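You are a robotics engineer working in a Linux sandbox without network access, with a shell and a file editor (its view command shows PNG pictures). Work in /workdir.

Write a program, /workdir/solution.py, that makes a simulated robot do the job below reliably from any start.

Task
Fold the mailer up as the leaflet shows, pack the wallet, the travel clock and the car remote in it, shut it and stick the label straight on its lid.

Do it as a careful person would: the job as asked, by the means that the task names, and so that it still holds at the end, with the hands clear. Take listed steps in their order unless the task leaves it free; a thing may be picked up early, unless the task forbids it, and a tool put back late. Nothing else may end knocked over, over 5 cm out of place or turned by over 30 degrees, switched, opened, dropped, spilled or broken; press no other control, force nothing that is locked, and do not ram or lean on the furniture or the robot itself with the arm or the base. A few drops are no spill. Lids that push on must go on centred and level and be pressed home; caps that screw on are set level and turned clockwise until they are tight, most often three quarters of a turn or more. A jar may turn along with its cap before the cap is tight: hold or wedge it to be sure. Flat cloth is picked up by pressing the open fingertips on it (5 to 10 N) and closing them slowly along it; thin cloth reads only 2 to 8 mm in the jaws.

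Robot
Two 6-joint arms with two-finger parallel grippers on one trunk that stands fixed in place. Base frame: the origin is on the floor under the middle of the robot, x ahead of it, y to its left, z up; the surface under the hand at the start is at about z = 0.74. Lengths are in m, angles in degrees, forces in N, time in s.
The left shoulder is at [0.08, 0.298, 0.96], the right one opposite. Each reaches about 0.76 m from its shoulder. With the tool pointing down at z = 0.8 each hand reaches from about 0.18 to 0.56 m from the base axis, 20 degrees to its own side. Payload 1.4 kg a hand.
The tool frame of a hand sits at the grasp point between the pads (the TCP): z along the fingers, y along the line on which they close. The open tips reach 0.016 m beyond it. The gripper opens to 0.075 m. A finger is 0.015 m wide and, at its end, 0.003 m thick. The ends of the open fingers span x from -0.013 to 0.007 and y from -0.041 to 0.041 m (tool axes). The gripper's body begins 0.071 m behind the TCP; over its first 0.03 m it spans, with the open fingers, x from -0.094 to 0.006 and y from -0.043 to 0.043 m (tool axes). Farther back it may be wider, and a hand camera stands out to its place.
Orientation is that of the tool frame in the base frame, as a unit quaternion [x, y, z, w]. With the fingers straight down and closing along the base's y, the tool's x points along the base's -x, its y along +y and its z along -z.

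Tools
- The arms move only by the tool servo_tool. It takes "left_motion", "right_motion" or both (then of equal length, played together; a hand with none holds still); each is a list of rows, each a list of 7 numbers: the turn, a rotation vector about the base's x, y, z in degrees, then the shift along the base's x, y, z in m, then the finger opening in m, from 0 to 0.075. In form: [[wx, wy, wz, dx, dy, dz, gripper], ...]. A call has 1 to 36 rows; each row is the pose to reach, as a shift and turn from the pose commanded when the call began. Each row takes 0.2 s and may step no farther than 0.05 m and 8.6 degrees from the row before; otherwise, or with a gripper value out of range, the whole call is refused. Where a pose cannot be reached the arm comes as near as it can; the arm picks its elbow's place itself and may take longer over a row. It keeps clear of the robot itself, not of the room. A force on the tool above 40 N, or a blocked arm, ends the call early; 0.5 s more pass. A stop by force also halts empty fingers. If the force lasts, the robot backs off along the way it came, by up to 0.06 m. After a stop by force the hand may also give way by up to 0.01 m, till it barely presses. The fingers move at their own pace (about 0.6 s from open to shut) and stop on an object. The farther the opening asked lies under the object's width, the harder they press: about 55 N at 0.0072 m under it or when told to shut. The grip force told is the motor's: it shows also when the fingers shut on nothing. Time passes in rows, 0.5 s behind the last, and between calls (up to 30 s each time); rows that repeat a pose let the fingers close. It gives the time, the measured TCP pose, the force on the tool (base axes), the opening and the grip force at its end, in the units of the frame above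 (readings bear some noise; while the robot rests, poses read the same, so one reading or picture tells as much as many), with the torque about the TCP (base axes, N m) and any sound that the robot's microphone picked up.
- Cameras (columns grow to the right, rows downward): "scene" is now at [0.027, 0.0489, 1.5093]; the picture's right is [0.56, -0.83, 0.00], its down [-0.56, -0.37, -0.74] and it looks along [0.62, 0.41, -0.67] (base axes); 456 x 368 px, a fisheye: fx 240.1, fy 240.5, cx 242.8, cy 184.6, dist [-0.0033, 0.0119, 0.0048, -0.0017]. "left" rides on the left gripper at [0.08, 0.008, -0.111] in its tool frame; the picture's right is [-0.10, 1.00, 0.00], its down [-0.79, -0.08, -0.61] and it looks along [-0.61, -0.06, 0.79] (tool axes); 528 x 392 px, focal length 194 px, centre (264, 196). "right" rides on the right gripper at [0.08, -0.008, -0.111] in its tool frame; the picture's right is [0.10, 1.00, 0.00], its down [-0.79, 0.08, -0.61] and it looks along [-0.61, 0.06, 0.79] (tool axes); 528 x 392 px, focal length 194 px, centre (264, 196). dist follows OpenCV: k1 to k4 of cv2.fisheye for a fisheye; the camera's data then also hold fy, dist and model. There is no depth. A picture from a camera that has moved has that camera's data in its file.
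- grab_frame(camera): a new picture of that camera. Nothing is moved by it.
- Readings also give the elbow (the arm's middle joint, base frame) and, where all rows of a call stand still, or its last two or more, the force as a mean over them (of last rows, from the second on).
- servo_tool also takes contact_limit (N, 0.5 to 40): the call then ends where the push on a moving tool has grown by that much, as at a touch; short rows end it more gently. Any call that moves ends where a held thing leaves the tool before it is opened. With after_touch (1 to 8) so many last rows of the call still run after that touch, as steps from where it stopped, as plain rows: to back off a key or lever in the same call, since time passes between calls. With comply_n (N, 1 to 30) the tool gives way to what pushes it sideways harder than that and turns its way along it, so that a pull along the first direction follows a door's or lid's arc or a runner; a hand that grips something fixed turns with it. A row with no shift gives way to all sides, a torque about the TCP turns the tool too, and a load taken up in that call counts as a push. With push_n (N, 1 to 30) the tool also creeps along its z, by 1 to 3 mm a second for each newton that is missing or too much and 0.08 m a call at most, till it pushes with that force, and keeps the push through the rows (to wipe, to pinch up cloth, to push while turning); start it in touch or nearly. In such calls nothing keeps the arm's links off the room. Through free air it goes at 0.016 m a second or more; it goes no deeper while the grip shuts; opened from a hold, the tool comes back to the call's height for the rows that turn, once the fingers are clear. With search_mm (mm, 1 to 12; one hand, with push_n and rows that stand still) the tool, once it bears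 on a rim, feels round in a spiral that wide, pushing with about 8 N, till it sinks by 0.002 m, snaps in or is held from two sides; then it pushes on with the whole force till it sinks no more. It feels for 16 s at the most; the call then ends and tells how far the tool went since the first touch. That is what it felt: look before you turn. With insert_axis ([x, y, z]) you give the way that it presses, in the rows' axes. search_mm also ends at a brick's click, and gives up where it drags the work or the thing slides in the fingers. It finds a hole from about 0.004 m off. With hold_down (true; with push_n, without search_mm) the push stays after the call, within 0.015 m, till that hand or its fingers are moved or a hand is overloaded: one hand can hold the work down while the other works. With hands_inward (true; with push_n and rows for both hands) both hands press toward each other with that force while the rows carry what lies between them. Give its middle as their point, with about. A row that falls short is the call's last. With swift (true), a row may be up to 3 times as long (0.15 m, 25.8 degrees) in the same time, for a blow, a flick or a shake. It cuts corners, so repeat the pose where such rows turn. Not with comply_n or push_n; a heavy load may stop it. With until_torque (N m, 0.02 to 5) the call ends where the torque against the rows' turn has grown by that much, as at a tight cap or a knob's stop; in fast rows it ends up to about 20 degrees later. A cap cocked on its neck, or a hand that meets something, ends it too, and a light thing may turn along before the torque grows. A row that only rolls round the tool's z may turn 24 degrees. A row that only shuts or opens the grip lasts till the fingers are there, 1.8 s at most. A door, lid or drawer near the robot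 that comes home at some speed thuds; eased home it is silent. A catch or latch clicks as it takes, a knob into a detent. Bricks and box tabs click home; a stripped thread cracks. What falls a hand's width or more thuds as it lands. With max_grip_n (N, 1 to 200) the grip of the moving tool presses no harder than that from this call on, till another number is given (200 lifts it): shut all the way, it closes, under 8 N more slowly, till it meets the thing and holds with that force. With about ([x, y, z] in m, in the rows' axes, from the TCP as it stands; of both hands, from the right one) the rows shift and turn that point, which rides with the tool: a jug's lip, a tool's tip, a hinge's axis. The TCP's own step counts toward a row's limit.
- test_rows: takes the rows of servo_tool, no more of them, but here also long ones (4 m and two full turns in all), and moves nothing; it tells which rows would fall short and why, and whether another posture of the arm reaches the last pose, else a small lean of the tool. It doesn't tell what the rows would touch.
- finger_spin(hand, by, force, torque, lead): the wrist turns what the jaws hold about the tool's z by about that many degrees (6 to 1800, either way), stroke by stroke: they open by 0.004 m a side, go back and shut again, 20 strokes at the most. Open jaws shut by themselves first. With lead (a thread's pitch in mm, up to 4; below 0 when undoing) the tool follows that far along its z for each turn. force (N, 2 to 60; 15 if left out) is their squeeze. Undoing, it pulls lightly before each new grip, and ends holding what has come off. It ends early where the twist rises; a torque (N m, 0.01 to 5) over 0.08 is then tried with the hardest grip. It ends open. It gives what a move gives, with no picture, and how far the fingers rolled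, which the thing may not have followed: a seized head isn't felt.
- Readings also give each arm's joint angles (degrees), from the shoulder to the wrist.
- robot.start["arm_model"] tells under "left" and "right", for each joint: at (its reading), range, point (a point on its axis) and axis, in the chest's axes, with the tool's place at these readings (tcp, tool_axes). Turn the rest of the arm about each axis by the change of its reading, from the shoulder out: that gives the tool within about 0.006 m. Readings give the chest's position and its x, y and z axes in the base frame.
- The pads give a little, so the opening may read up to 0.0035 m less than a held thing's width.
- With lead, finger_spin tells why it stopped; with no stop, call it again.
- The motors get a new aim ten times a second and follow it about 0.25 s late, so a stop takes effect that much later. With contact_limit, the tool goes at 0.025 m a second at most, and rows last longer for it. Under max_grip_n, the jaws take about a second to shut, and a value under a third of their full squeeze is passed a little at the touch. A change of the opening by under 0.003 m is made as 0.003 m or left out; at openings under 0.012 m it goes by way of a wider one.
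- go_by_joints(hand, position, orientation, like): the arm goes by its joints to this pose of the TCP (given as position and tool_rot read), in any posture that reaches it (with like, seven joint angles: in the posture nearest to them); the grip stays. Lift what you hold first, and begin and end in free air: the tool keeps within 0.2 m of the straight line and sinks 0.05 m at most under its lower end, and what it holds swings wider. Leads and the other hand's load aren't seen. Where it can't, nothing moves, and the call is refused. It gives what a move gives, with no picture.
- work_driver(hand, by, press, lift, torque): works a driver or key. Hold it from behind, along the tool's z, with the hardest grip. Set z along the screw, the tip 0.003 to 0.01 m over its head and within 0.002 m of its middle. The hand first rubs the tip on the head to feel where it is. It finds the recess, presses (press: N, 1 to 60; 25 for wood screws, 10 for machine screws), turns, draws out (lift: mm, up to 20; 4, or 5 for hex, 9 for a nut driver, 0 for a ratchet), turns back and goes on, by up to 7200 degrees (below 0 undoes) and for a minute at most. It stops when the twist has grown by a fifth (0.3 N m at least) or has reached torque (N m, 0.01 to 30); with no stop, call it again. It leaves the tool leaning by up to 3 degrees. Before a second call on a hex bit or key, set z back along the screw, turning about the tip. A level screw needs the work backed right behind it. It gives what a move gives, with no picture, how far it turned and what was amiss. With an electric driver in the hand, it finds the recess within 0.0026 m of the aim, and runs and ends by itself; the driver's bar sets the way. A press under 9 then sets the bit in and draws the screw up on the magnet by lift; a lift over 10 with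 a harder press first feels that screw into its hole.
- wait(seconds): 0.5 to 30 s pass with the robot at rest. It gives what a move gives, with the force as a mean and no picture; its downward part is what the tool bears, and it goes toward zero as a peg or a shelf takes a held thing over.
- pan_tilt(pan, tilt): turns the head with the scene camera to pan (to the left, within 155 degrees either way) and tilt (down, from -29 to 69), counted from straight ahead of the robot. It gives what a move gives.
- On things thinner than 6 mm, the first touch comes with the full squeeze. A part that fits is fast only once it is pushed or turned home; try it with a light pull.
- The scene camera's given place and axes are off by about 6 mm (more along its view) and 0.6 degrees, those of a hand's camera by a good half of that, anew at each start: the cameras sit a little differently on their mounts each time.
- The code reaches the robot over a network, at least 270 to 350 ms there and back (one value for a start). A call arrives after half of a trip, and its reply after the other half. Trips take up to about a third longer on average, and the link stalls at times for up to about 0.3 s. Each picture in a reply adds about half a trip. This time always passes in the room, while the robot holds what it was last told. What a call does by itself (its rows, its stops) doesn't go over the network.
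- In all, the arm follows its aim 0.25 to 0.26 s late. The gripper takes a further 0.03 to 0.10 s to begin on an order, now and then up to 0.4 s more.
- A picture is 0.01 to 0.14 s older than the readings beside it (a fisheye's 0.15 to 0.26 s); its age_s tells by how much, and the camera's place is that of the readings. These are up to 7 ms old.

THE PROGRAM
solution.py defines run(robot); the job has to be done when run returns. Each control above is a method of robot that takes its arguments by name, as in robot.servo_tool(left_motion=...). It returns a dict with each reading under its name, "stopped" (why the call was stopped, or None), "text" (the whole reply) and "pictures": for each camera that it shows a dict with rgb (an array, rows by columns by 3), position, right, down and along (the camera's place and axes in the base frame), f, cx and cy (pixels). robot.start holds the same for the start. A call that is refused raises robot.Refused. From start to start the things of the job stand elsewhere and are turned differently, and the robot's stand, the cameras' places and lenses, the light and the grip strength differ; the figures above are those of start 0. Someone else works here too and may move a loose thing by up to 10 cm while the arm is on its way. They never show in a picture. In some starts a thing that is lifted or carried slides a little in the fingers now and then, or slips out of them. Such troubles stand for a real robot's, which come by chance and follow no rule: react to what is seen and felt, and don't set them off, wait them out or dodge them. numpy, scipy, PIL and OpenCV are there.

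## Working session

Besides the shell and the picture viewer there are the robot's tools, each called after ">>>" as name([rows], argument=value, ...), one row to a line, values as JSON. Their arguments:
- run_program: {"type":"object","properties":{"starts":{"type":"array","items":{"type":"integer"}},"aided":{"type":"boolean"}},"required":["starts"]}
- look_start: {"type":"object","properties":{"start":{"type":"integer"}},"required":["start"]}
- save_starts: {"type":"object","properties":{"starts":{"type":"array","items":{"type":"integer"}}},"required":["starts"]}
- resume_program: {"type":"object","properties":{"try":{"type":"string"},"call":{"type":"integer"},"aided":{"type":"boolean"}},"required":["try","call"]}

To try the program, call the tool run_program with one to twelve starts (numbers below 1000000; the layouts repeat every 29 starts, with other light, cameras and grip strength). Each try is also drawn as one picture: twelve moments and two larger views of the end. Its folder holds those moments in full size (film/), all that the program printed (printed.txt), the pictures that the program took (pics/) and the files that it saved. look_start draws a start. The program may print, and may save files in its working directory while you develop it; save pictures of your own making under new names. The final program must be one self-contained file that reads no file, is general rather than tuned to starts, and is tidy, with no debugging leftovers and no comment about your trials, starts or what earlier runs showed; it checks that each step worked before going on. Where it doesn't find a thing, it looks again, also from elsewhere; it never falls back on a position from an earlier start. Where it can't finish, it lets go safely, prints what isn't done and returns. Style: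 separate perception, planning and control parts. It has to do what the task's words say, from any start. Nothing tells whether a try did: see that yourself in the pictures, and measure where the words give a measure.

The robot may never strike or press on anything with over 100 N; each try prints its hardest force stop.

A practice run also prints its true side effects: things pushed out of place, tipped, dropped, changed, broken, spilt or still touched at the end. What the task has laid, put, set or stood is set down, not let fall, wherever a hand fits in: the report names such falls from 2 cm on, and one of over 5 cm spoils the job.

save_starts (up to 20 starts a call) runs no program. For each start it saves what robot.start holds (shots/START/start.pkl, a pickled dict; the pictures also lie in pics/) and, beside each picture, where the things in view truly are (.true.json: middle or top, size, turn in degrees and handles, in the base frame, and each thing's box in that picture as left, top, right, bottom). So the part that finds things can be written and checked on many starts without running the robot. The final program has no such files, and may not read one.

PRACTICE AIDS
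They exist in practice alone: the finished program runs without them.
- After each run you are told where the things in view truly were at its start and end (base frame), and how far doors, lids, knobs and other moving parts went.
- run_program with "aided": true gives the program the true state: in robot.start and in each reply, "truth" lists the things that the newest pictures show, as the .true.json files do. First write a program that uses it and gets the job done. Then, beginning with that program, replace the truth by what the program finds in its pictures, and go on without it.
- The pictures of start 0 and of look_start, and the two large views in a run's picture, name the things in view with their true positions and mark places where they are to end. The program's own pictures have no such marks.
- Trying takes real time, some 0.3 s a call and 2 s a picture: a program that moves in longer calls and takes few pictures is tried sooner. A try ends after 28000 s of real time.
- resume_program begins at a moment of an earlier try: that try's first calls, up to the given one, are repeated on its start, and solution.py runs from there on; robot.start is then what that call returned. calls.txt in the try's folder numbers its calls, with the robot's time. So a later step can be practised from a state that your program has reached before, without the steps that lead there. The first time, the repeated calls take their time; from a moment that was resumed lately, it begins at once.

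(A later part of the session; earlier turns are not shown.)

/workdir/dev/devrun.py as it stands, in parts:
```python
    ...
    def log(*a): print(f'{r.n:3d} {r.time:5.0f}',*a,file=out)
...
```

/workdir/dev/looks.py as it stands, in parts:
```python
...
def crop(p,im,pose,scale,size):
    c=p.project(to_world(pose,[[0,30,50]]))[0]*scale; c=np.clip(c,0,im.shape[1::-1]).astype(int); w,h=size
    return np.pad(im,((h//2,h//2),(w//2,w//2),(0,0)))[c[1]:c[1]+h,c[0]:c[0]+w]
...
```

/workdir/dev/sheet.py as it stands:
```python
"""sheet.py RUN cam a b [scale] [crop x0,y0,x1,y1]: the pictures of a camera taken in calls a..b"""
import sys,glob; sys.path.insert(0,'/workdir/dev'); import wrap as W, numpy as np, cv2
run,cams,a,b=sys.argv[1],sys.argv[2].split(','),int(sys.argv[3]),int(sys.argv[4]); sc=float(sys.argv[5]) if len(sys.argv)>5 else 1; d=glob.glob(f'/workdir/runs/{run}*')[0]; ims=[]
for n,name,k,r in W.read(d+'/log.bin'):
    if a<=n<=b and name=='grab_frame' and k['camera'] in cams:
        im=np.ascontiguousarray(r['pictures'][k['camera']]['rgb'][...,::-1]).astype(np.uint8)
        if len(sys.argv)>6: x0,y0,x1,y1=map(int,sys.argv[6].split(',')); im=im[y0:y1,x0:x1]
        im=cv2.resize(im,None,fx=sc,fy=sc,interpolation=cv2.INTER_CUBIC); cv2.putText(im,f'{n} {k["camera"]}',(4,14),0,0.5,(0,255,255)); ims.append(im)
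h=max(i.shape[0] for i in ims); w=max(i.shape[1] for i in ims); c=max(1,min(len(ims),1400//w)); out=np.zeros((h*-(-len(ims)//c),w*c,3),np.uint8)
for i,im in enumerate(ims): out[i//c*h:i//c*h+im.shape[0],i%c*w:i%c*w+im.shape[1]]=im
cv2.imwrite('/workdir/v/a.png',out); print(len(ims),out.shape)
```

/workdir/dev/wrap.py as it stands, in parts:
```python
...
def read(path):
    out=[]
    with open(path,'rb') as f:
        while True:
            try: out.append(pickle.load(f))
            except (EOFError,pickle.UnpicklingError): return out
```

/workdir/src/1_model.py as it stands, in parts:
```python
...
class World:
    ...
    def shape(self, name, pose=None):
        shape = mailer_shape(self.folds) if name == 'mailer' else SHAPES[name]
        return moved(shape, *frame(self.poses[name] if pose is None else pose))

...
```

```bash
cd /workdir && sed -n '421,760p' src/3_planning.py
```

```text
def push_tuck(angle, effort=1., off=0, radius=42):
    """The front finger on the tuck flap, the other behind the lid."""
    c, s = cs(angle)
    point = lid_points(0, angle, radius, 0)[0] + [ramp(angle, [50, 90], [2, 0]), 0] + off * cs(angle)
    force = effort * ramp(angle, [38, 70], [1, 5.5])
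    return across_lid(point, ramp(angle, [60, 115], [0, -8]), 75, (-0.8 * force * c, -force * s), lean=ramp(angle, [35, 100], [52, 48]))


def fold_tuck():
    return [push_tuck(15, 0, 20, 85).but(pace=20), push_tuck(38, 0, 15).but(pace=20, dwell=2), *sweep(push_tuck, 40, 140, pace=8, dwell=3),
            *sweep(lambda a: push_tuck(a, 0), 130, 80, 10, pace=8), push_tuck(80, 0, 8, 34).but(dwell=2),
            *sweep(lambda a: push_tuck(a, ramp(a, [80, 120], [0, 0.5]), radius=34), 80, 115, pace=8, dwell=2)]


def clasp_lid(lid, wider=0, push=0):
    """The jaws round the V of lid and tuck flap."""
    on_flap, on_lid = lid_points(lid, 122, 34, 22)
    across = on_lid - on_flap
    return across_lid(on_flap, bearing(*across), np.hypot(*across) + wider, (0.3 * push, -push - ramp(lid, [0, 20], [0, 4])),
                      lean=ramp(lid, [5, 50], [48, 28]))


def push_lid(lid, press, forward=0, grip=60):
    return across_lid(lid_points(lid, 0, 0, 24)[1], forward, grip, (0, -press), finger=-1)


def lower_lid():
    return sweep(clasp_lid, 5, 70, pace=8, dwell=2)


def press_lid_home(press=12):
    return [push_lid(70, 4, 20, 38), push_lid(70, 4, 10, 48), push_lid(70, 4), *sweep(lambda a: push_lid(a, 6), 75, 90, pace=5),
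            push_lid(90, press).but(dwell=3), push_lid(90, 0), push_lid(90, 0).shifted((0, 0, 50))]


def watch_points():
    """Places beside the mailer from which a hand's camera sees it whole, the best first."""
    return [Aim(point, stance(*angles), 75, pace=30, dwell=2)
            for point, angles in (((200, 15, 165), (18, 45, 62)), ((210, -40, 190), (30, 35, 45)), ((180, 30, 210), (10, 30, 80)))]


# ---- The items and the label -----------------------------------------------------------------------------------------

# Where each item lies in the box, and the leads of the fingers with which it can be put there.
PACKING = {'remote': (np.eye(3), np.array([38, 3, 7.]), (40,)),
           'clock': (np.eye(3), np.array([-28, 3, 7.]), (40,)),
           'wallet': (rot(X, 13) @ rot(Z, -90), np.array([0, 9, 31.]), (20, 10, 28, 0))}
ANY_LEAD = (20, 30, 10, 40, 0, -12, -24)


def grasp(name, forward):
    """The jaws across an item, in its frame."""
    return Aim((0, 0.3 * forward, 5.5), stance(forward), min(ITEM_SIZES[name][0] + 24, 75))


def load_of(name, forward):
    """Spheres in the tool's frame that cover an item in the jaws."""
    (R, p), (width, length, height) = grasp(name, forward).tool, ITEM_SIZES[name]
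    middles = np.array([(x * (width / 2 - 10), y * (length / 2 - 10), height / 2) for x in (-1, 0, 1) for y in (-1, -1 / 3, 1 / 3, 1)])
    return np.c_[(middles - p) @ R, np.full(len(middles), 14.)]


def take_up(hold):
    return [hold.drawn_back(70, dwell=2), hold.but(dwell=1), hold.but(grip=0, dwell=3), hold.shifted((0, 0, 35), grip=0)]


def is_gripped(name, width):
    """Whether an opening of the jaws fits an item. The wallet squashes."""
    return -10 < width - ITEM_SIZES[name][0] < 5


def put_down(hold, width):
    return [hold.shifted((0, 0, 35), grip=0), hold.but(grip=0, pace=7, dwell=2), hold.but(grip=width + 12, dwell=3),
            hold.drawn_back(70, grip=width + 12, pace=15)]


def put_in_box(name, forward):
    R, t, _ = PACKING[name]
    hold, loose = grasp(name, forward).moved(R, t).but(grip=0), ITEM_SIZES[name][0] + 5
    over = hold.shifted((0, -8, 86 - t[2]), pace=15)
    return [over.shifted((0, -70, 25)), over.but(dwell=1), hold.but(pace=8, dwell=2), hold.but(grip=loose, dwell=3),
            over.but(grip=loose, pace=10), over.shifted((0, -70, 25), grip=loose, pace=20)]


def rake(axes, start, end):
    """A fingertip on top of an item draws it over the table."""
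    top = Aim((*start[:2], 16), axes)
    pull = 2 * unit(np.r_[end[:2] - start[:2], 0])
    there = top.shifted(np.r_[end[:2] - start[:2], 0])
    return [top.shifted((0, 0, 35)), top, top.but(force=np.array([0, 0, -5.]), dwell=1), there.but(force=pull - [0, 0, 5], dwell=1),
            there, there.shifted((0, 0, 40))]


def peel_label():
    """In the label's frame: the jaws shut on its free end and lift it off the feeder."""
    def at(y, up, grip=0, **timing):
        return Aim((0, y, FEEDER_HEIGHT + up), stance(42, 0, 90), grip, **timing)

    return [at(-45, 60, 44, dwell=2), at(-25, 3, 44), at(-24, 1, 44, dwell=1), at(-24, 4, 24, dwell=2), at(-24, 6, 12, dwell=2),
            at(-24, 7, dwell=3), at(-20, 25, pace=3), at(-20, 40, pace=3), at(-24, 80, pace=5)]


LABEL_SPOT = 15
LID_TOP = 74
LABEL_LOAD = np.array([[0, 0, 40, 42.]])


def over_lid(y, z, grip=0, **how):
    return Aim((LABEL_SPOT, y, z), stance(58, 0, 90), grip, **how)


def lay_label():
    return [over_lid(-15, 160), over_lid(-15, 120, dwell=2), over_lid(-15, 106, pace=3), over_lid(-20, 96, pace=3),
            over_lid(-24, 86, pace=3), over_lid(-25, 80, pace=3, dwell=1)]


def leave_label():
    return [over_lid(-25, 80, 8, finger=1, dwell=3), over_lid(-47, 79, 8, finger=1, pace=3), over_lid(-75, 110, 8, finger=1)]


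def dab(x, y, press):
    at = Aim((x, y, LID_TOP), stance(0, 35, 90))
    return [at.shifted((0, 0, 25), pace=15), at, at.but(force=np.array([0., 0, -press]), dwell=2)]


def press_label():
    """In the label's frame: dabs all over it, row by row from the end that lies down first."""
    aims = []
    for row, y in enumerate((27, 14, 0, -14, -27)):
        for x in (22, 0, -22)[::(-1) ** row]:
            over, down, pressed = dab(x, y, 10)
            aims += [down.shifted((0, 0, 10)), down, pressed, down, down.shifted((0, 0, 10))]
    return [aims[0].shifted((0, 0, 25)), *aims, over]


# ---- Where the work is done ------------------------------------------------------------------------------------------

USUAL_PLACE = np.array([410., 35, -90])
POSE_WEIGHTS = np.array([1, 1, 4])
Stage = namedtuple('Stage', 'outline rests waypoints')


def both(name, angle):
    return {part(side, name): angle for side in SIDES}


def landmarks(aims, spacing=22):
    """A few waypoints that stand for many: the outermost first, till every other one is near one of them."""
    marks = np.array([np.r_[aim.tool[1], 90 * aim.axes.ravel(), 2 * aim.force, aim.grip / 2] for aim in aims])
    chosen = [np.linalg.norm(marks - marks.mean(0), axis=1).argmax()]
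    while (apart := cdist(marks, marks[chosen]).min(1)).max() > spacing:
        chosen.append(apart.argmax())
    return [aims[n] for n in chosen]


def work_stages():
    """For each stage: points on the mailer's edges, the points that the table has to bear and the hands' waypoints."""
    def by(sides, *manoeuvres):
        return [(side, aim.for_side(side)) for aim in landmarks(sum(manoeuvres, [])) for side in sides]

    def stage(folds, rests, waypoints):
        return Stage(edge_points(mailer_shape(folds), 6), np.c_[rectangle(*rests), np.zeros(4)], waypoints)

    base, hold, raised = (-98, 98, -49, 49), hold_inner_wall(47), both('inner', 47)
    boxed = {name: 90 for name in PANELS if name not in ('lid', 'tuck', *both('wing', 0))}
    front = by(SIDES, hold_front_wall(80))
    stages = {'prise': stage({}, (-256, 256, -47, 47), by(SIDES, hold_far_outer_wall(), prise_inner_wall(), hold)),
              'front': stage(raised, (-95, 95, -66, 120), by(SIDES, hold, tilt_base('front'))),
              'back': stage({**raised, 'front': 35}, (-95, 95, -30, 120), by(SIDES, hold, tilt_base('back'))),
              'walls': stage({**raised, 'front': 30, 'back': 25}, base, by([RIGHT], hold_inner_wall(47, ANCHORED, 12)) + by(SIDES, hold)
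                             + by([LEFT], push_front_wall(35, 148), push_back_wall(30, 146)) + front)}
    for side in SIDES:
        stages[NAME[side]] = stage({**raised, 'front': 80, 'back': 80}, base, front + by([-side], hold_tuck(78, 5, 9)) + by(
            [side], fold_back_ear(150), fold_front_ear(145), push_lid_back(87, 5), hoist_side(47), roll_side(), *press_roll(33), leave_roll()))
    packing = [(side, aim) for name, side in zip(PACKING, (RIGHT, LEFT, LEFT)) for aim in put_in_box(name, PACKING[name][2][0])]
    stages['pack'] = stage(boxed, base, packing + front)
    stages['shut'] = stage(boxed, base, by(SIDES, hold_tuck(), fold_wing(160)) + by([LEFT], hold_wing(87), dab(0, 22, 8)) + front
                           + by([RIGHT], crease_tuck(), fold_tuck(), lower_lid(), press_lid_home(), lay_label(), leave_label()))
    return stages


class Planner:
    """Chooses where the mailer and the items are to lie, and how they get there."""

    HUB = np.array([[0., 35, 0]])       # the point of the flat blank round which the fingers press to move it

    def __init__(self, world, hands):
        self.world, self.hands = world, hands
        self.stages = work_stages()
        self.places = {}

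    def room(self, side, aims, obstacles):
        return np.min([room_for(self.hands[side].arm, aim, obstacles) for aim in aims], axis=0)

    def stage_room(self, name, poses):
        stage, furniture = self.stages[name], self.world.furniture()
        room = np.minimum(clearance(to_world(poses, stage.outline), 0, furniture),
                          2 * self.world.inside_table(to_world(poses, stage.rests)).min(1))
        for side, aim in stage.waypoints:
            live = room > 0
            if live.any():
                room[live] = np.minimum(room[live], self.room(side, [aim.placed(poses[live])], furniture))
        return room.clip(max=24)

    def plan_places(self):
        """The mailer stays where it is from stage to stage, as long as that leaves room."""
        grid = np.array(list(itertools.product(range(335, 480, 15), range(-85, 240, 20), range(-114, -65, 8))), float)
        place = USUAL_PLACE
        for name in self.stages:
            if self.stage_room(name, place[None])[0] < 16:
                room = self.stage_room(name, grid)
                if room.max() <= 0:
                    raise Trouble('there is no room to work on the table')
                ways = cdist(grid * POSE_WEIGHTS, [place * POSE_WEIGHTS, USUAL_PLACE * POSE_WEIGHTS]).sum(1)
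                place = grid[np.argmax(np.where(room > 0, room - 0.02 * ways, -np.inf))]
            self.places[name] = place

    def is_placed(self, name):
        """Whether the mailer lies near enough to its place for a stage."""
        poses = np.array([self.world.poses['mailer'], self.places[name]])
        here, there = self.stage_room(name, poses)
        return here > max(min(there - 6, 10), 0) and np.linalg.norm(pose_change(*poses) * POSE_WEIGHTS) < 45

    def blank_route(self):
        """Closely spaced poses by which the flat blank gets to its first place."""
        start, furniture, outline = self.world.poses['mailer'], self.world.furniture(), self.stages['prise'].outline

        def room(poses):
            hub = to_world(poses, self.HUB)[:, 0]
            return np.min([clearance(to_world(poses, outline), 0, furniture), self.world.inside_table(hub) - 50,
                           540 - hub[:, 0], hub[:, 0] - 240, 260 - np.abs(hub[:, 1])], axis=0)

        change, random = pose_change(start, self.places['prise']), np.random.default_rng(0)
        for margin, extra in itertools.product((20, 8), (0, -360 * np.sign(change[2]))):
            goal = start + change + [0, 0, extra]
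            samples = start + random.uniform(0, 1, (300, 1)) * (goal - start) + random.normal(0, (70, 70, 15), (300, 3))
            route = find_route(start, goal, samples, room, POSE_WEIGHTS, margin)
            if route is not None:
                return np.vstack([start, *(poses_between(a, b) for a, b in zip(route, route[1:]))])
        raise Trouble('the blank cannot be brought to where it is to be folded')

    def drag_stroke(self, route):
        """The waypoints by which two fingertips take the blank along as much of a route as they can, and its pose then."""
        route = route[np.maximum.accumulate(np.abs(route[:, 2] - route[0, 2])) < 66]
        across = np.r_[cs(-90 - (route[:, 2].min() + route[:, 2].max()) / 2), 0]
        plans, furniture = {}, self.world.furniture()
        for side in SIDES:
            choices = [drag(side, to_world(route, self.HUB + radius * side * across)[:, 0]) for radius in (120, 100, 80)]
            plans[side] = max(choices, key=lambda aims: min(self.room(side, aims, furniture), 10))
        return plans, route[-1]

    def work_space(self, names, route):
        """Spheres that cover what the mailer and the hands take up low over the table in some stages and on a route."""
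        clouds = [to_world(self.places[name], self.stages[name].outline) for name in names]
        clouds += [to_world(pose, self.stages['prise'].outline) for pose in route]
        balls = [np.c_[np.vstack(clouds), np.full(sum(map(len, clouds)), 10.)]]
        for name in names:
            for side, aim in self.stages[name].waypoints:
                arm = self.hands[side].arm
                balls.append(np.column_stack(arm.spheres(arm.solve(*aim.placed(self.places[name]).tool), aim.grip)))
        balls = np.vstack(balls)
        balls = balls[balls[:, 2] - balls[:, 3] < 35]
        return balls[:, :3], balls[:, 3]

    def grasps(self, name, pose, leads, obstacles, need=8):
        """The grasps (side, lead, turn of the item's frame) that have room at a pose of an item, the best first."""
        found = []
        for side, (rank, lead), turn in itertools.product(SIDES, enumerate(leads), (0, 180)):
            room = self.room(side, take_up(grasp(name, lead).placed(pose + [0, 0, turn])), obstacles)
            if room > need:
                facing = cs(pose[2] + turn + 90) @ unit(pose[:2] - self.hands[side].arm.base[:2])
                found.append((min(room, 25) - rank + 6 * facing - side * pose[1] / 40, side, lead, turn))
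        return [choice[1:] for choice in sorted(found, reverse=True)]

    def resting_place(self, name, side, lead, turn, space):
        """The nearest pose out of the way at which a grasp can set an item down, and from which it can be packed."""
        world, base = self.world, self.hands[side].arm.base
        poses = np.array([(x, y, bearing(x - base[0], y - base[1]) - 90 + twist)
                          for x in range(220, 600, 25) for y in -side * np.arange(100, 700, 25) for twist in (0, -30, 30)])
        others = world.obstacles(but=(name, 'mailer'))
        room = np.min([self.room(side, take_up(grasp(name, PACKING[name][2][0]).placed(poses)), others) - 10,
                       self.room(side, take_up(grasp(name, lead).placed(poses)), others),
                       clearance(to_world(poses, edge_points(SHAPES[name], 4)), 0, others) - 30, world.inside_table(poses) - 60], axis=0)
        poses = poses[room > 10]
        order = np.argsort(np.linalg.norm(pose_change(world.poses[name] + [0, 0, turn], poses) * [1, 1, 0.7], axis=1))
        for margin in (45, 22):
            for pose in poses[order]:
                if clearance(*space, world.shape(name, pose)) > margin:
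                    return pose
        return None

    def raking(self, name):
        """The hand and the waypoints that draw an item to where the jaws can take it, and its pose then."""
        start, obstacles = self.world.poses[name], self.world.obstacles(but=(name,))
        side = min(SIDES, key=lambda side: np.linalg.norm(start[:2] - self.hands[side].arm.base[:2]))
        heading = bearing(*(start[:2] - self.hands[side].arm.base[:2]))
        for margin, distance, swerve in itertools.product((10, -20), range(70, 280, 35), (0, -25, 25, -50, 50, -90, 90, 180)):
            end = start - np.r_[distance * cs(heading + swerve), 0]
            way = to_world(poses_between(start, end)[1:], edge_points(SHAPES[name], 4))
            if (clearance(way, 0, obstacles).min() < margin or self.world.inside_table(end) < 60
                    or not self.grasps(name, end, ANY_LEAD, obstacles, 14)):
                continue
            for lead, yaw in itertools.product((15, 0, 30, 42, 52, 62), (0, 90, -90)):
                aims = rake(stance(lead, 0, yaw, heading - 90), start, end)
                if (lead < 50 or yaw) and self.room(side, aims, self.world.furniture()) > 5:
                    return side, aims, end
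        raise Trouble(f'the {name} is out of reach')

    def calibration_views(self, side, count=8):
        """Views of the flat blank that between them tell most about an arm's errors, in a handy order."""
        arm, random = self.hands[side].arm, np.random.default_rng(1)
        spots = to_world(self.world.poses['mailer'], random.uniform((-70, -30, 0), (70, 110, 0), (600, 3)))
        forward, lean, yaw, height = random.uniform((-20, -25, -60, 130), (45, 50, 130, 230), (600, 4)).T
        axes = stance(forward, side * lean, side * yaw, -90)
        sight = axes @ [-0.2, 0, 0.98]
        points = spots + sight * (height / sight[:, 2])[:, None] - axes @ [50, 0, 0]
        views = [Aim((*point[:2], z), R, 75, depth=16, dwell=2) for point, z, R in zip(points, height, axes)]
        batch = views[0].but(point=np.array([view.point for view in views]), axes=axes)
        usable = np.flatnonzero((self.room(side, [batch], self.world.obstacles()) > 25) & (sight[:, 2] < -0.6))
        q = arm.solve(*batch.tool)
        R, p = arm.camera(q[usable])
        nudged = [Arm(side, errors) for errors in np.diag(Calibration.ARM_SPREAD)]
        slopes = np.stack([np.hstack([5 * turn_between(R, R1), p1 - p])
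                           for R1, p1 in (other.camera(q[usable] + other.offsets) for other in nudged)], -1)
        gains, known, chosen = np.swapaxes(slopes, 1, 2) @ slopes, np.eye(18), []
        for _ in range(min(count, len(usable))):
            best = np.linalg.slogdet(known + gains)[1].argmax()
            known, gains[best] = known + gains[best], 0
            chosen.append(usable[best])
        tour = [min(chosen, key=lambda n: sight[n, 2])] if chosen else []
        while len(tour) < len(chosen):
            tour.append(min((n for n in chosen if n not in tour), key=lambda n: np.abs(q[n] - q[tour[-1]]).max()))
        return [views[n] for n in tour]

    def watch_point(self, side):
        pose, obstacles = self.world.poses['mailer'], self.world.obstacles()
        pose = np.r_[pose[:2], np.clip(wrap(pose[2] + 90), -15, 15) - 90]
        return next((aim for aim in placed(watch_points(), side, pose) if self.room(side, [aim], obstacles) > 12), parked(side))
```

```bash
cd /workdir && sed -n '195,340p' src/1_model.py
```

```text
        """How far the hand keeps from its own upper arm and shoulder, given the arm's spheres."""
        upper, first = len(self.LINKS[1]), sum(map(len, self.LINKS.values()))
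        hand = middles[..., first:, :]
        to_upper = (np.linalg.norm(hand[..., None, :] - middles[..., None, :upper, :], axis=-1) - radii[:upper]).min(-1)
        to_shoulder = np.linalg.norm(hand - self.base + [0, 0, 10], axis=-1) - 64
        return (np.minimum(to_upper, to_shoulder) - radii[first:] - 4).min(-1)


class Solid:
    """A convex prism with points along its edges. A shape is a list of (solid, axes, origin)."""

    def __init__(self, outline, bottom, top, spacing=5):
        count = len(outline)
        self.outline = np.array(outline, float)
        self.corners = np.array([(x, y, z) for z in (top, bottom) for x, y in outline], float)
        low, high = self.corners.min(0), self.corners.max(0)
        self.middle, self.half = (low + high) / 2, (high - low) / 2
        ends = [(base + i, base + (i + 1) % count) for base in (0, count) for i in range(count)]
        ends += [(i, i + count) for i in range(count) if top - bottom > 2 * spacing]
        self.starts, finishes = self.corners[np.array(ends).T]
        self.tangents = unit(finishes - self.starts)
        counts = (np.linalg.norm(finishes - self.starts, axis=1) / spacing).astype(int)
        self.edge_of = np.repeat(np.arange(len(ends)), counts)
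        along = np.concatenate([(np.arange(n) + 0.5) / max(n, 1) for n in counts])[:, None]
        self.points = self.starts[self.edge_of] * (1 - along) + finishes[self.edge_of] * along

    def distance(self, points):
        """Signed distance of points in the solid's frame from the box around it."""
        beyond = np.abs(points - self.middle) - self.half
        return np.linalg.norm(np.maximum(beyond, 0), axis=-1) + np.minimum(beyond.max(-1), 0)


def rectangle(x0, x1, y0, y1):
    return [(x0, y0), (x1, y0), (x1, y1), (x0, y1)]


def block(width, length, height, bottom=0, spacing=5):
    return Solid(rectangle(-width / 2, width / 2, -length / 2, length / 2), bottom, bottom + height, spacing)


def moved(shape, R, t):
    return [(solid, R @ axes, R @ origin + t) for solid, axes, origin in shape]


def alone(solid, axes=np.eye(3), origin=(0, 0, 0)):
    return [(solid, axes, np.array(origin, float))]


def corners_of(shape):
    return np.concatenate([solid.corners @ R.T + t for solid, R, t in shape])


def edge_points(shape, every):
    return np.concatenate([solid.points[::every] @ R.T + t for solid, R, t in shape])


Panel = namedtuple('Panel', 'parent hinge axis sense solid')
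BOARD = 3


def part(side, name):
    return f'{NAME[side]} {name}'


def mailer_panels():
    """The panels of the flat blank, each after the one on which it hinges."""
    def panel(parent, hinge, axis, sense, outline):
        return Panel(parent, np.array([*hinge, BOARD / 2]), axis, sense, Solid(outline, 0, BOARD))

    tuck = [(83, 215), (83, 260), (77, 274.5), (63, 280.5)]
    ear = np.array([(95, 52.5), (140.6, 57), (140.6, 102.5), (115.6, 117.2), (95, 118.7)])
    wing = np.array([(87, 123), (110, 128.2), (130.3, 142.2), (149.6, 163.5), (149.6, 186.9), (87, 209)])
    inner = np.array([(176, -46.6), (246.2, -43.6), (246.2, 43.6), (176, 46.6)])
    panels = {'base': panel(None, (0, 0), X, 0, rectangle(-98, 98, -49, 49)),
              'front': panel('base', (0, -49), X, -1, rectangle(-95, 95, -120.7, -49)),
              'back': panel('base', (0, 49), X, 1, rectangle(-95, 95, 49, 120)),
              'lid': panel('back', (0, 120), X, 1, rectangle(-87, 87, 120, 215)),
              'tuck': panel('lid', (0, 215), X, 1, tuck + [(-x, y) for x, y in tuck[::-1]])}
    for side in SIDES:
        for name, parent, x, outline in (('front ear', 'front', 95, ear * [1, -1]),
                                         ('back ear', 'back', 95, ear),
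                                         ('wing', 'lid', 87, wing),
                                         ('outer', 'base', 98, np.array(rectangle(98, 170, -50.9, 50.9))),
                                         ('top', part(side, 'outer'), 170, np.array(rectangle(170, 176, -47, 47))),
                                         ('inner', part(side, 'top'), 176, inner)):
            panels[part(side, name)] = panel(parent, (side * x, 0), Y, -side, outline * [side, 1])
    return panels


PANELS = mailer_panels()


def panel_frames(folds):
    frames = {'base': (np.eye(3), np.zeros(3))}
    for name, panel in PANELS.items():
        if panel.parent:
            R, t = frames[panel.parent]
            fold = rot(panel.axis, panel.sense * folds.get(name, 0))
            frames[name] = R @ fold, R @ (panel.hinge - fold @ panel.hinge) + t
    return frames


def mailer_shape(folds):
    return [(PANELS[name].solid, R, t) for name, (R, t) in panel_frames(folds).items()]


ITEM_SIZES = {'remote': (34, 68, 16), 'clock': (50, 72, 16), 'wallet': (56, 92, 16)}
FEEDER_HEIGHT = 75
SHAPES = {**{name: alone(block(*size, spacing=3)) for name, size in ITEM_SIZES.items()},
          'feeder': alone(block(120, 118, FEEDER_HEIGHT), origin=(0, 48, 0)),
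          'label': alone(block(62, 70, 0.3, FEEDER_HEIGHT, spacing=2))}
OPENING = alone(block(170, 84, 1, 72))
TRUNK = alone(Solid(rectangle(-150, 164, -450, 450), 55, 152, 500)) + alone(block(70, 70, 700, 150, 500))


class World:
    """What is known of the things: the table's outline, their poses and the mailer's folds."""

    def __init__(self):
        self.table = np.array(rectangle(150, 900, -750, 750), float)
        self.leaflet = []
        self.poses = {}
        self.folds = {name: 0. for name in PANELS if name != 'base'}
        self.loose = set()                  # the folds that are creased and free to spring

    def shape(self, name, pose=None):
        shape = mailer_shape(self.folds) if name == 'mailer' else SHAPES[name]
        return moved(shape, *frame(self.poses[name] if pose is None else pose))

    def furniture(self):
        """What is to stay untouched: the trunk, the room beyond the table's far sides, the feeder and the leaflet."""
        (_, right), (far, left) = self.table.min(0), self.table.max(0)
        wall = block(2000, 2000, 1000, spacing=2000)
        walls = [(wall, np.eye(3), np.array([x, y, 0.])) for x, y in ((far + 1020, 0), (0, left + 1020), (0, right - 1020))]
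        return TRUNK + walls + self.leaflet + sum((self.shape(name) for name in ('feeder', 'label') if name in self.poses), [])

    def obstacles(self, but=()):
        loose = [name for name in ('mailer', *ITEM_SIZES) if name in self.poses and name not in but]
        return self.furniture() + sum((self.shape(name) for name in loose), [])

    def inside_table(self, points):
        """How far points lie within the table's outline."""
        along = unit(np.roll(self.table, -1, 0) - self.table)
        inward = along[:, ::-1] * [-1, 1]
        inward *= np.sign(((self.table.mean(0) - self.table) * inward).sum(1))[:, None]
        return (np.asarray(points)[..., :2] @ inward.T - (self.table * inward).sum(1)).min(-1)
```

```bash
cd /workdir && python dev/calls.py 115_start18 484 490 | cut -c1-220; echo; python dev/calls.py 115_start0 460 471 | cut -c1-220; echo; python dev/calls.py 115_start11 428 434 | cut -c1-220;  echo; python dev/calls.py 115_start6 359 364 | cut -c1-220; cat dev/calls.py; python dev/sheet.py 115_start18 right 484 490 1.4
```

```text
485 1340 servo {'r': 13} l w74.9 [-1.0, -0.0, -0.0] r w44.1 [1.0, 0.0, -0.0] [] lwt=90 low=90 liw=90 rwt=84 row=90 riw=96 l=91 fw=89 
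487 1349 servo {'r': 36} l w74.9 [-1.0, -1.0, 0.0] r w0.0 [-1.0, -1.0, -1.0] [] lwt=90 low=90 rwt=84 row=90 riw=96 l=91 fw=89 
488 1351 servo {'r': 7} l w74.9 [-1.0, -0.0, -0.0] r w0.0 [-0.0, -0.0, -1.0] [] lwt=90 low=90 rwt=84 row=90 riw=96 l=91 fw=89 
490 1355 servo {'r': 11} l w74.9 [-1.0, -1.0, 0.0] r w0.0 [-1.0, -3.0, 0.0] [] l=91 rwt=84 fw=89 riw=96 lwt=90 row=90 low=90 

461 1285 servo {'r': 13} l w75.0 [-2.0, -0.0, -1.0] r w44.1 [1.0, 1.0, -0.0] [] rwt=84 lwt=89 row=90 riw=96 low=90 liw=90 l=91 fw=89 
463 1294 servo {'r': 36} l w75.0 [-0.0, 0.0, -0.0] r w0.0 [-1.0, -1.0, -1.0] [] rwt=84 row=90 lwt=89 riw=96 low=90 l=91 fw=89 
464 1296 servo {'r': 7} l w75.0 [-2.0, 0.0, -1.0] r w0.0 [1.0, -0.0, -5.0] [] rwt=84 lwt=89 row=90 riw=96 low=90 l=91 fw=89 
466 1298 servo {'r': 5} l w75.0 [-2.0, -1.0, -1.0] r w44.5 [-0.0, -1.0, 0.0] [] rwt=84 lwt=89 row=90 riw=96 low=90 l=91 fw=89 
468 1307 servo {'r': 36} l w75.0 [-1.0, -0.0, 0.0] r w0.2 [0.0, 0.0, -1.0] [] rwt=84 row=90 riw=96 lwt=89 low=90 l=91 fw=89 
469 1310 servo {'r': 7} l w75.0 [-0.0, 0.0, -0.0] r w0.2 [1.0, 0.0, -0.0] [] rwt=84 lwt=89 row=90 riw=96 low=90 l=91 fw=89 
471 1313 servo {'r': 9} l w75.0 [-2.0, -0.0, 1.0] r w0.2 [-1.0, -5.0, 1.0] [] l=91 rwt=84 fw=89 riw=96 lwt=89 row=90 low=90 

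429 1220 servo {'r': 13} l w75.0 [-1.0, -0.0, 0.0] r w44.0 [-0.0, 0.0, 0.0] [] lwt=90 low=90 liw=90 l=91 rwt=84 row=90 riw=96 fw=89 
431 1228 servo {'r': 36} l w75.0 [-1.0, -1.0, 0.0] r w0.2 [2.0, 2.0, -3.0] [] lwt=90 low=90 l=91 rwt=84 row=90 riw=96 fw=89 
432 1230 servo {'r': 7} l w75.0 [-1.0, -1.0, 0.0] r w0.2 [0.0, -0.0, -2.0] [] lwt=90 low=90 l=91 rwt=84 row=90 fw=89 riw=96 
434 1234 servo {'r': 13} l w75.0 [-1.0, -1.0, -0.0] r w0.2 [-1.0, -1.0, 0.0] [] l=91 rwt=84 fw=89 riw=96 lwt=90 row=90 low=90 

360 984 servo {'r': 16} l w74.9 [0.0, 0.0, -1.0] r w58.1 [2.0, -1.0, -1.0] [[428.0, 37.0, 1.0]] rfe=89 row=90 rwt=84 riw=95 fw=91 bw=90 
362 988 servo {'r': 16} l w74.9 [-1.0, 0.0, 1.0] r w58.1 [1.0, 0.0, -0.0] [[428.0, 37.0, 1.0]] row=90 rfe=89 riw=95 rwt=84 fw=91 bw=90 stopped in row 12 (right hand): the force on the tool passed its limit at 40 N (the r
363 991 servo {'r': 13} l w74.9 [-0.0, -0.0, 1.0] r w72.2 [2.0, -0.0, -0.0] [[428.0, 37.0, 1.0]] rfe=89 row=90 rwt=84 riw=95 fw=91 bw=90 
364 993 servo {'l': 6} l w74.9 [1.0, -1.0, 0.0] r w72.2 [2.0, 0.0, -0.0] [[428.0, 37.0, 1.0]] rfe=89 row=90 rwt=84 riw=95 fw=91 bw=90 
import sys,glob; sys.path.insert(0,'/workdir/dev'); import wrap as W, numpy as np
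run,a,b=sys.argv[1],int(sys.argv[2]),int(sys.argv[3]); d=glob.glob(f'/workdir/runs/{run}*')[0]
def sh(n): return ''.join(w[0] for w in n.split()[1:])
for n,name,k,r in W.read(d+'/log.bin'):
    if a<=n<=b and name not in('mark','grab_frame'):
        T=' '.join(f"{sh(t['name'])}={t['now']:.0f}" for t in r.get('truth',[]) if 'now' in t and abs(t['now'])>2.5)
        M=[(np.array(t['centre'])*1000-[0,0,740]).round().tolist() for t in r.get('truth',[]) if t['name']=='mailer']
        print(n,round(r['time_s']),name[:5],{x[0]:len(v) for x,v in k.items() if 'motion' in x},*[f"{s[0]} w{1000*r[s+'_width']:.1f} {np.round(r[s+'_contact_force']).tolist()}" for s in('left','right')],M,T,r['stopped'] or '')
2 (1098, 739, 3)
```

View /workdir/v/a.png

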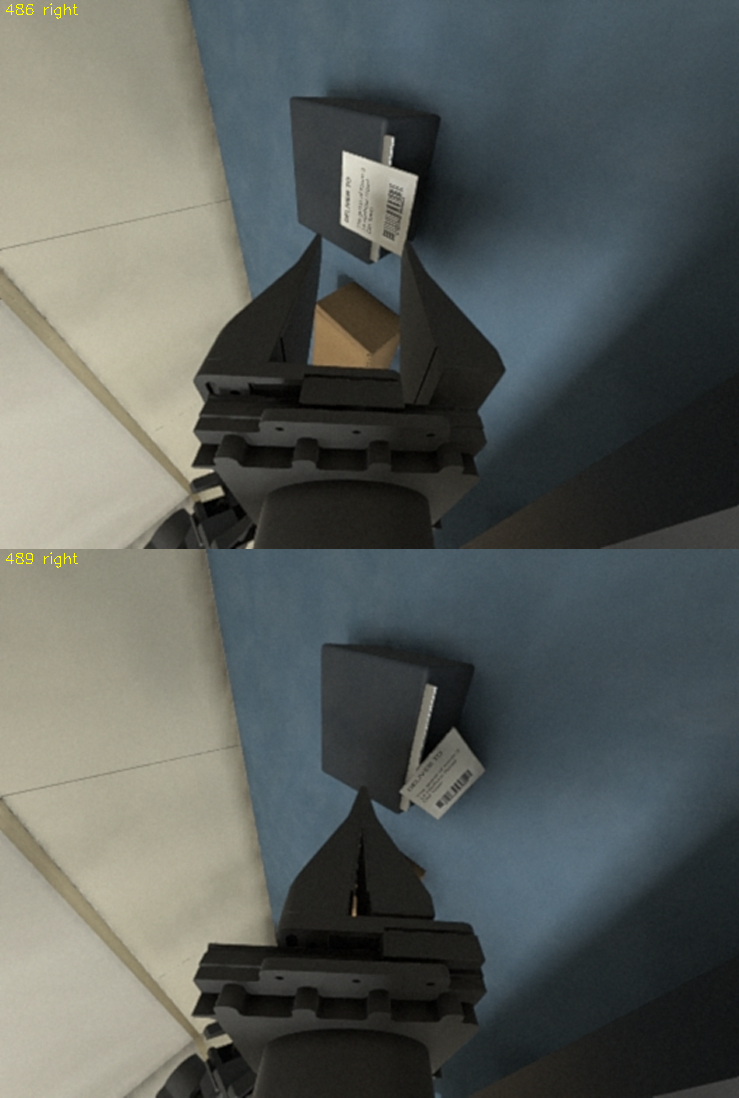

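```bash
cd /workdir && cat > dev/multi.py <<'EOF'
import sys,glob; sys.path.insert(0,'/workdir/dev'); import wrap as W, numpy as np, cv2
# multi.py scale crop cols RUN:call[,call] ...
sc=float(sys.argv[1]); crop=eval(sys.argv[2]); cols=int(sys.argv[3]); ims=[]
for a in sys.argv[4:]:
    run,calls=a.split(':'); calls=[int(c) for c in calls.split(',')]; d=glob.glob(f'/workdir/runs/{run}')[0]
    for n,name,k,r in W.read(d+'/log.bin'):
        if n in calls and name=='grab_frame':
            for cam,p in r['pictures'].items():
                im=np.array(p['rgb']) if not isinstance(p['rgb'],(bytes,str)) else None
                if crop: im=im[crop[1]:crop[3],crop[0]:crop[2]]
                im=cv2.resize(im,None,fx=sc,fy=sc,interpolation=cv2.INTER_CUBIC); cv2.putText(im,f'{run[-7:]} {n}',(3,12),0,0.45,(255,255,0),1); ims.append(im)
h,w=max(i.shape[0] for i in ims),max(i.shape[1] for i in ims); rows=-(-len(ims)//cols); S=np.zeros((rows*h,cols*w,3),np.uint8)
for i,im in enumerate(ims): S[i//cols*h:i//cols*h+im.shape[0],i%cols*w:i%cols*w+im.shape[1]]=im
cv2.imwrite('/workdir/v/a.png',S[...,::-1]); print(S.shape)
EOF
cat dev/sheet.py | head -20; cat dev/wrap.py | head -50
```

```text
"""sheet.py RUN cam a b [scale] [crop x0,y0,x1,y1]: the pictures of a camera taken in calls a..b"""
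import sys,glob; sys.path.insert(0,'/workdir/dev'); import wrap as W, numpy as np, cv2
run,cams,a,b=sys.argv[1],sys.argv[2].split(','),int(sys.argv[3]),int(sys.argv[4]); sc=float(sys.argv[5]) if len(sys.argv)>5 else 1; d=glob.glob(f'/workdir/runs/{run}*')[0]; ims=[]
for n,name,k,r in W.read(d+'/log.bin'):
    if a<=n<=b and name=='grab_frame' and k['camera'] in cams:
        im=np.ascontiguousarray(r['pictures'][k['camera']]['rgb'][...,::-1]).astype(np.uint8)
        if len(sys.argv)>6: x0,y0,x1,y1=map(int,sys.argv[6].split(',')); im=im[y0:y1,x0:x1]
        im=cv2.resize(im,None,fx=sc,fy=sc,interpolation=cv2.INTER_CUBIC); cv2.putText(im,f'{n} {k["camera"]}',(4,14),0,0.5,(0,255,255)); ims.append(im)
h=max(i.shape[0] for i in ims); w=max(i.shape[1] for i in ims); c=max(1,min(len(ims),1400//w)); out=np.zeros((h*-(-len(ims)//c),w*c,3),np.uint8)
for i,im in enumerate(ims): out[i//c*h:i//c*h+im.shape[0],i%c*w:i%c*w+im.shape[1]]=im
cv2.imwrite('/workdir/v/a.png',out); print(len(ims),out.shape)
"""dev harness: logs calls, keeps pictures and truth on disk, checkpoints"""
import pickle, os, time, traceback, gzip
import numpy as np
class Rec:
    def __init__(s,robot):
        s.r=robot; s.start=robot.start; s.Refused=robot.Refused; s.n=0; s.f=open('log.bin','wb'); s.truth={}; s.time=0; s.log=print; s.put('start',{},robot.start)
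    def put(s,n,k,r):
        s.time=r.get('time_s',s.time)
        if 'left_position' in r: s.last=r
        for t in r.get('truth',[]): s.truth[t['name']]=dict(t,at=s.n)
        for a in r:
            if 'leant' in a or 'out of reach' in a or a=='heard': s.log('   NOTE',a,r[a])
        if r.get('stopped'): s.log('   STOP',r['stopped'][:110])
        pickle.dump((s.n,n,k,{a:b for a,b in r.items() if a not in('text','arm_model')}),s.f); s.f.flush()
    def mark(s,tag,data): pickle.dump((s.n,'mark',tag,data),s.f); s.f.flush()
    def __getattr__(s,n):
        if n.startswith('__'): raise AttributeError(n)
        f=getattr(s.r,n)
        def g(**k):
            r=f(**k); s.n+=1; s.put(n,k,r); return r
        return g
def read(path):
    out=[]
    with open(path,'rb') as f:
        while True:
            try: out.append(pickle.load(f))
            except (EOFError,pickle.UnpicklingError): return out
```

```bash
cd /workdir && python dev/multi.py 2.2 "(170,60,380,250)" 3 115_start11:433 115_start24:468 115_start0:465,470 115_start0:462 115_start11:430
```

```text
(836, 1386, 3)
```

View /workdir/v/a.png

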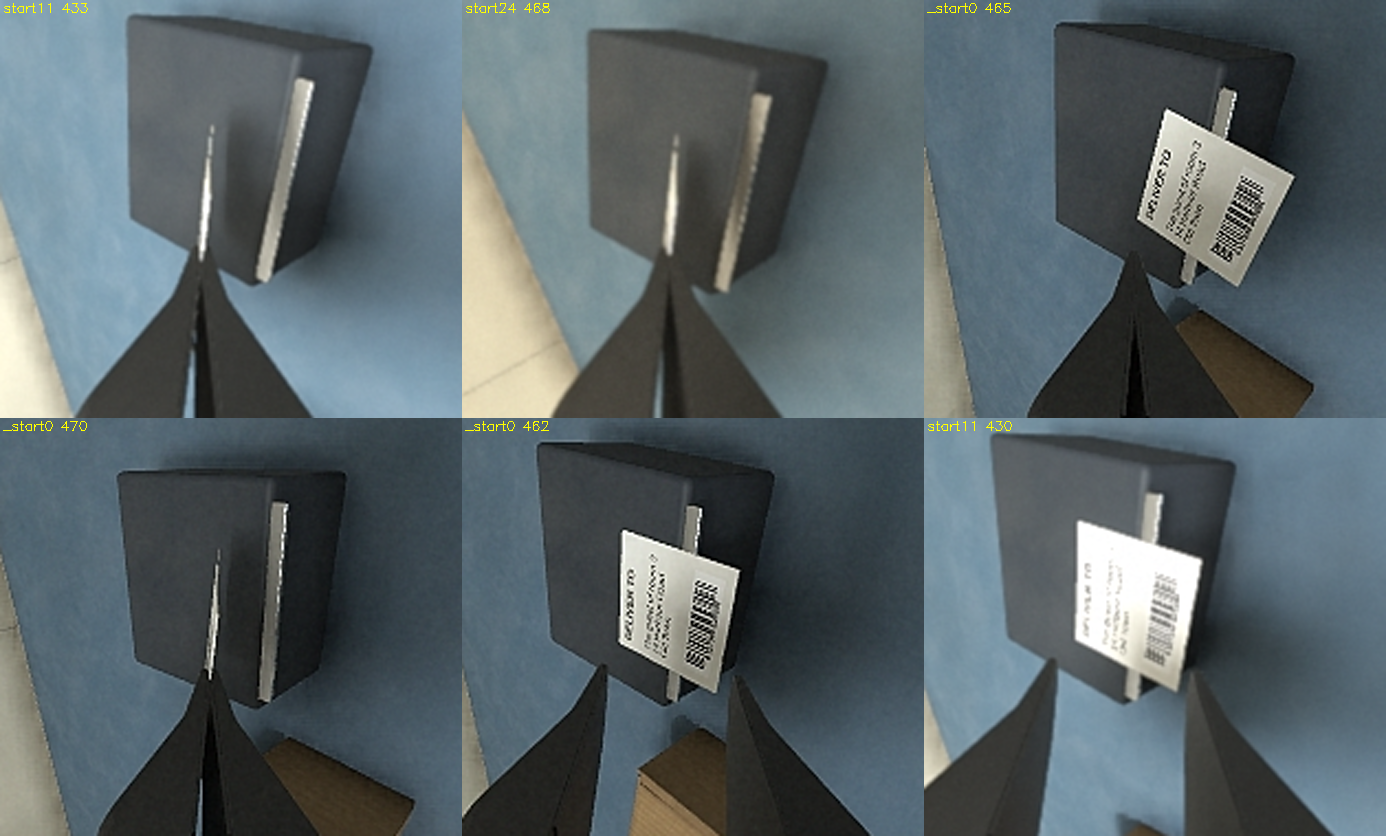

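```bash
cd /workdir && cat > /tmp/q.py <<'EOF'
import sys,glob; sys.path.insert(0,'/workdir/dev'); import wrap as W, numpy as np
np.set_printoptions(suppress=True,precision=1,linewidth=200)
for n,name,k,r in W.read('/workdir/runs/115_start6/log.bin'):
    if n in (360,362,376,378) and name=='servo_tool':
        print(n,1000*np.array(r['right_position']),r['right_tool_rot'],r['right_joint angles'],r['right_ft_torque'],r['right_contact_force'])
        m=np.array(k['right_motion']); m[:,3:]*=1000
        if n in(362,378): print(m)
        print([ (t['name'],t['centre'],t['yaw']) for t in r['truth'] if t['name'] in('car remote','label feeder')])
EOF
python /tmp/q.py; python dev/multi.py 1.2 None 2 115_start6:361,377,358,369
```

```text
360 [ 357.7 -297.6  812.2] [0.03, 0.936, 0.007, 0.35] [0.2, 0.3, 0.0, 156.4, -17.7, 90.6, 3.7] [0.01, 0.02, 0.04] [1.6, -0.7, -0.7]
[('car remote', [0.398, -0.298, 0.748], -180.0), ('label feeder', [0.626, -0.216, 0.777], -108.0)]
362 [ 395.8 -300.4  761.6] [-0.026, 0.935, 0.029, 0.354] [-2.4, 21.7, 0.0, 150.5, -33.4, 84.4, -3.4] [0.0, 0.1, 0.01] [0.9, 0.0, -0.3]
[[ -0.1  -0.2   3.5  -2.3  -1.6   0.3  58. ]
 [ -0.3  -0.3   6.6  -4.8  -2.6   0.4  58. ]
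 [ -0.3  -0.3   6.6  -4.8  -2.6   0.4  58. ]
 [ -0.3  -0.3   6.6  -4.8  -2.6   0.4  58. ]
 [ -0.3  -0.3   6.6   3.9  -2.3  -7.6  58. ]
 [ -0.3  -0.3   6.5  10.2  -1.8 -15.4  58. ]
 [ -0.3  -0.3   6.4  16.5  -1.6 -23.2  58. ]
 [ -0.3  -0.3   6.3  22.9  -1.8 -31.   58. ]
 [ -0.3  -0.3   6.3  29.2  -1.8 -38.8  58. ]
 [ -0.3  -0.3   6.3  35.6  -1.8 -46.6  58. ]
 [ -0.3  -0.3   6.3  41.9  -1.7 -54.3  58. ]
 [ -0.3  -0.3   6.3  41.9  -1.7 -54.3  58. ]
 [ -0.3  -0.3   6.3  41.9  -1.7 -54.3   0. ]
 [ -0.3  -0.3   6.3  41.9  -1.7 -54.3   0. ]
 [ -0.3  -0.3   6.3  41.9  -1.7 -54.3   0. ]
 [ -0.3  -0.3   6.3  41.9  -1.7 -54.3   0. ]]
[('car remote', [0.398, -0.298, 0.748], -180.0), ('label feeder', [0.626, -0.216, 0.777], -108.0)]
376 [ 360.2 -300.1  817.2] [0.015, 0.934, 0.012, 0.358] [-1.0, -0.7, 0.0, 156.4, -17.7, 88.6, 1.3] [-0.01, 0.0, 0.04] [0.7, -1.0, -0.6]
[('car remote', [0.399, -0.301, 0.748], -178.0), ('label feeder', [0.626, -0.216, 0.777], -108.0)]
378 [ 402.9 -300.4  763.5] [0.001, 0.932, 0.017, 0.362] [-1.3, 22.1, 0.0, 149.7, -34.3, 87.4, -0.1] [-0.01, -0.06, -0.01] [-0.8, 0.1, 0.2]
[[ -0.   -0.1   2.1  -5.    2.2   0.1  58. ]
 [ -0.   -0.1   2.1  -5.    2.2   0.1  58. ]
 [ -0.   -0.1   2.1  -5.    2.2   0.1  58. ]
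 [ -0.   -0.    2.    3.4   1.2  -8.   58. ]
 [ -0.   -0.    1.9   9.8   0.6 -15.8  58. ]
 [ -0.   -0.    1.9  16.1   0.2 -23.6  58. ]
 [ -0.   -0.    1.9  22.5  -0.2 -31.4  58. ]
 [ -0.   -0.    1.9  28.8  -0.5 -39.2  58. ]
 [ -0.   -0.1   1.9  35.1  -0.9 -46.9  58. ]
 [ -0.   -0.1   1.9  41.5  -1.2 -54.7  58. ]
 [ -0.   -0.1   1.9  41.5  -1.2 -54.7  58. ]
 [ -0.   -0.1   1.9  41.5  -1.2 -54.7   0. ]
 [ -0.   -0.1   1.9  41.5  -1.2 -54.7   0. ]
 [ -0.   -0.1   1.9  41.5  -1.2 -54.7   0. ]
 [ -0.   -0.1   1.9  41.5  -1.2 -54.7   0. ]]
[('car remote', [0.401, -0.3, 0.748], 178.0), ('label feeder', [0.626, -0.216, 0.777], -108.0)]
(940, 1268, 3)
```

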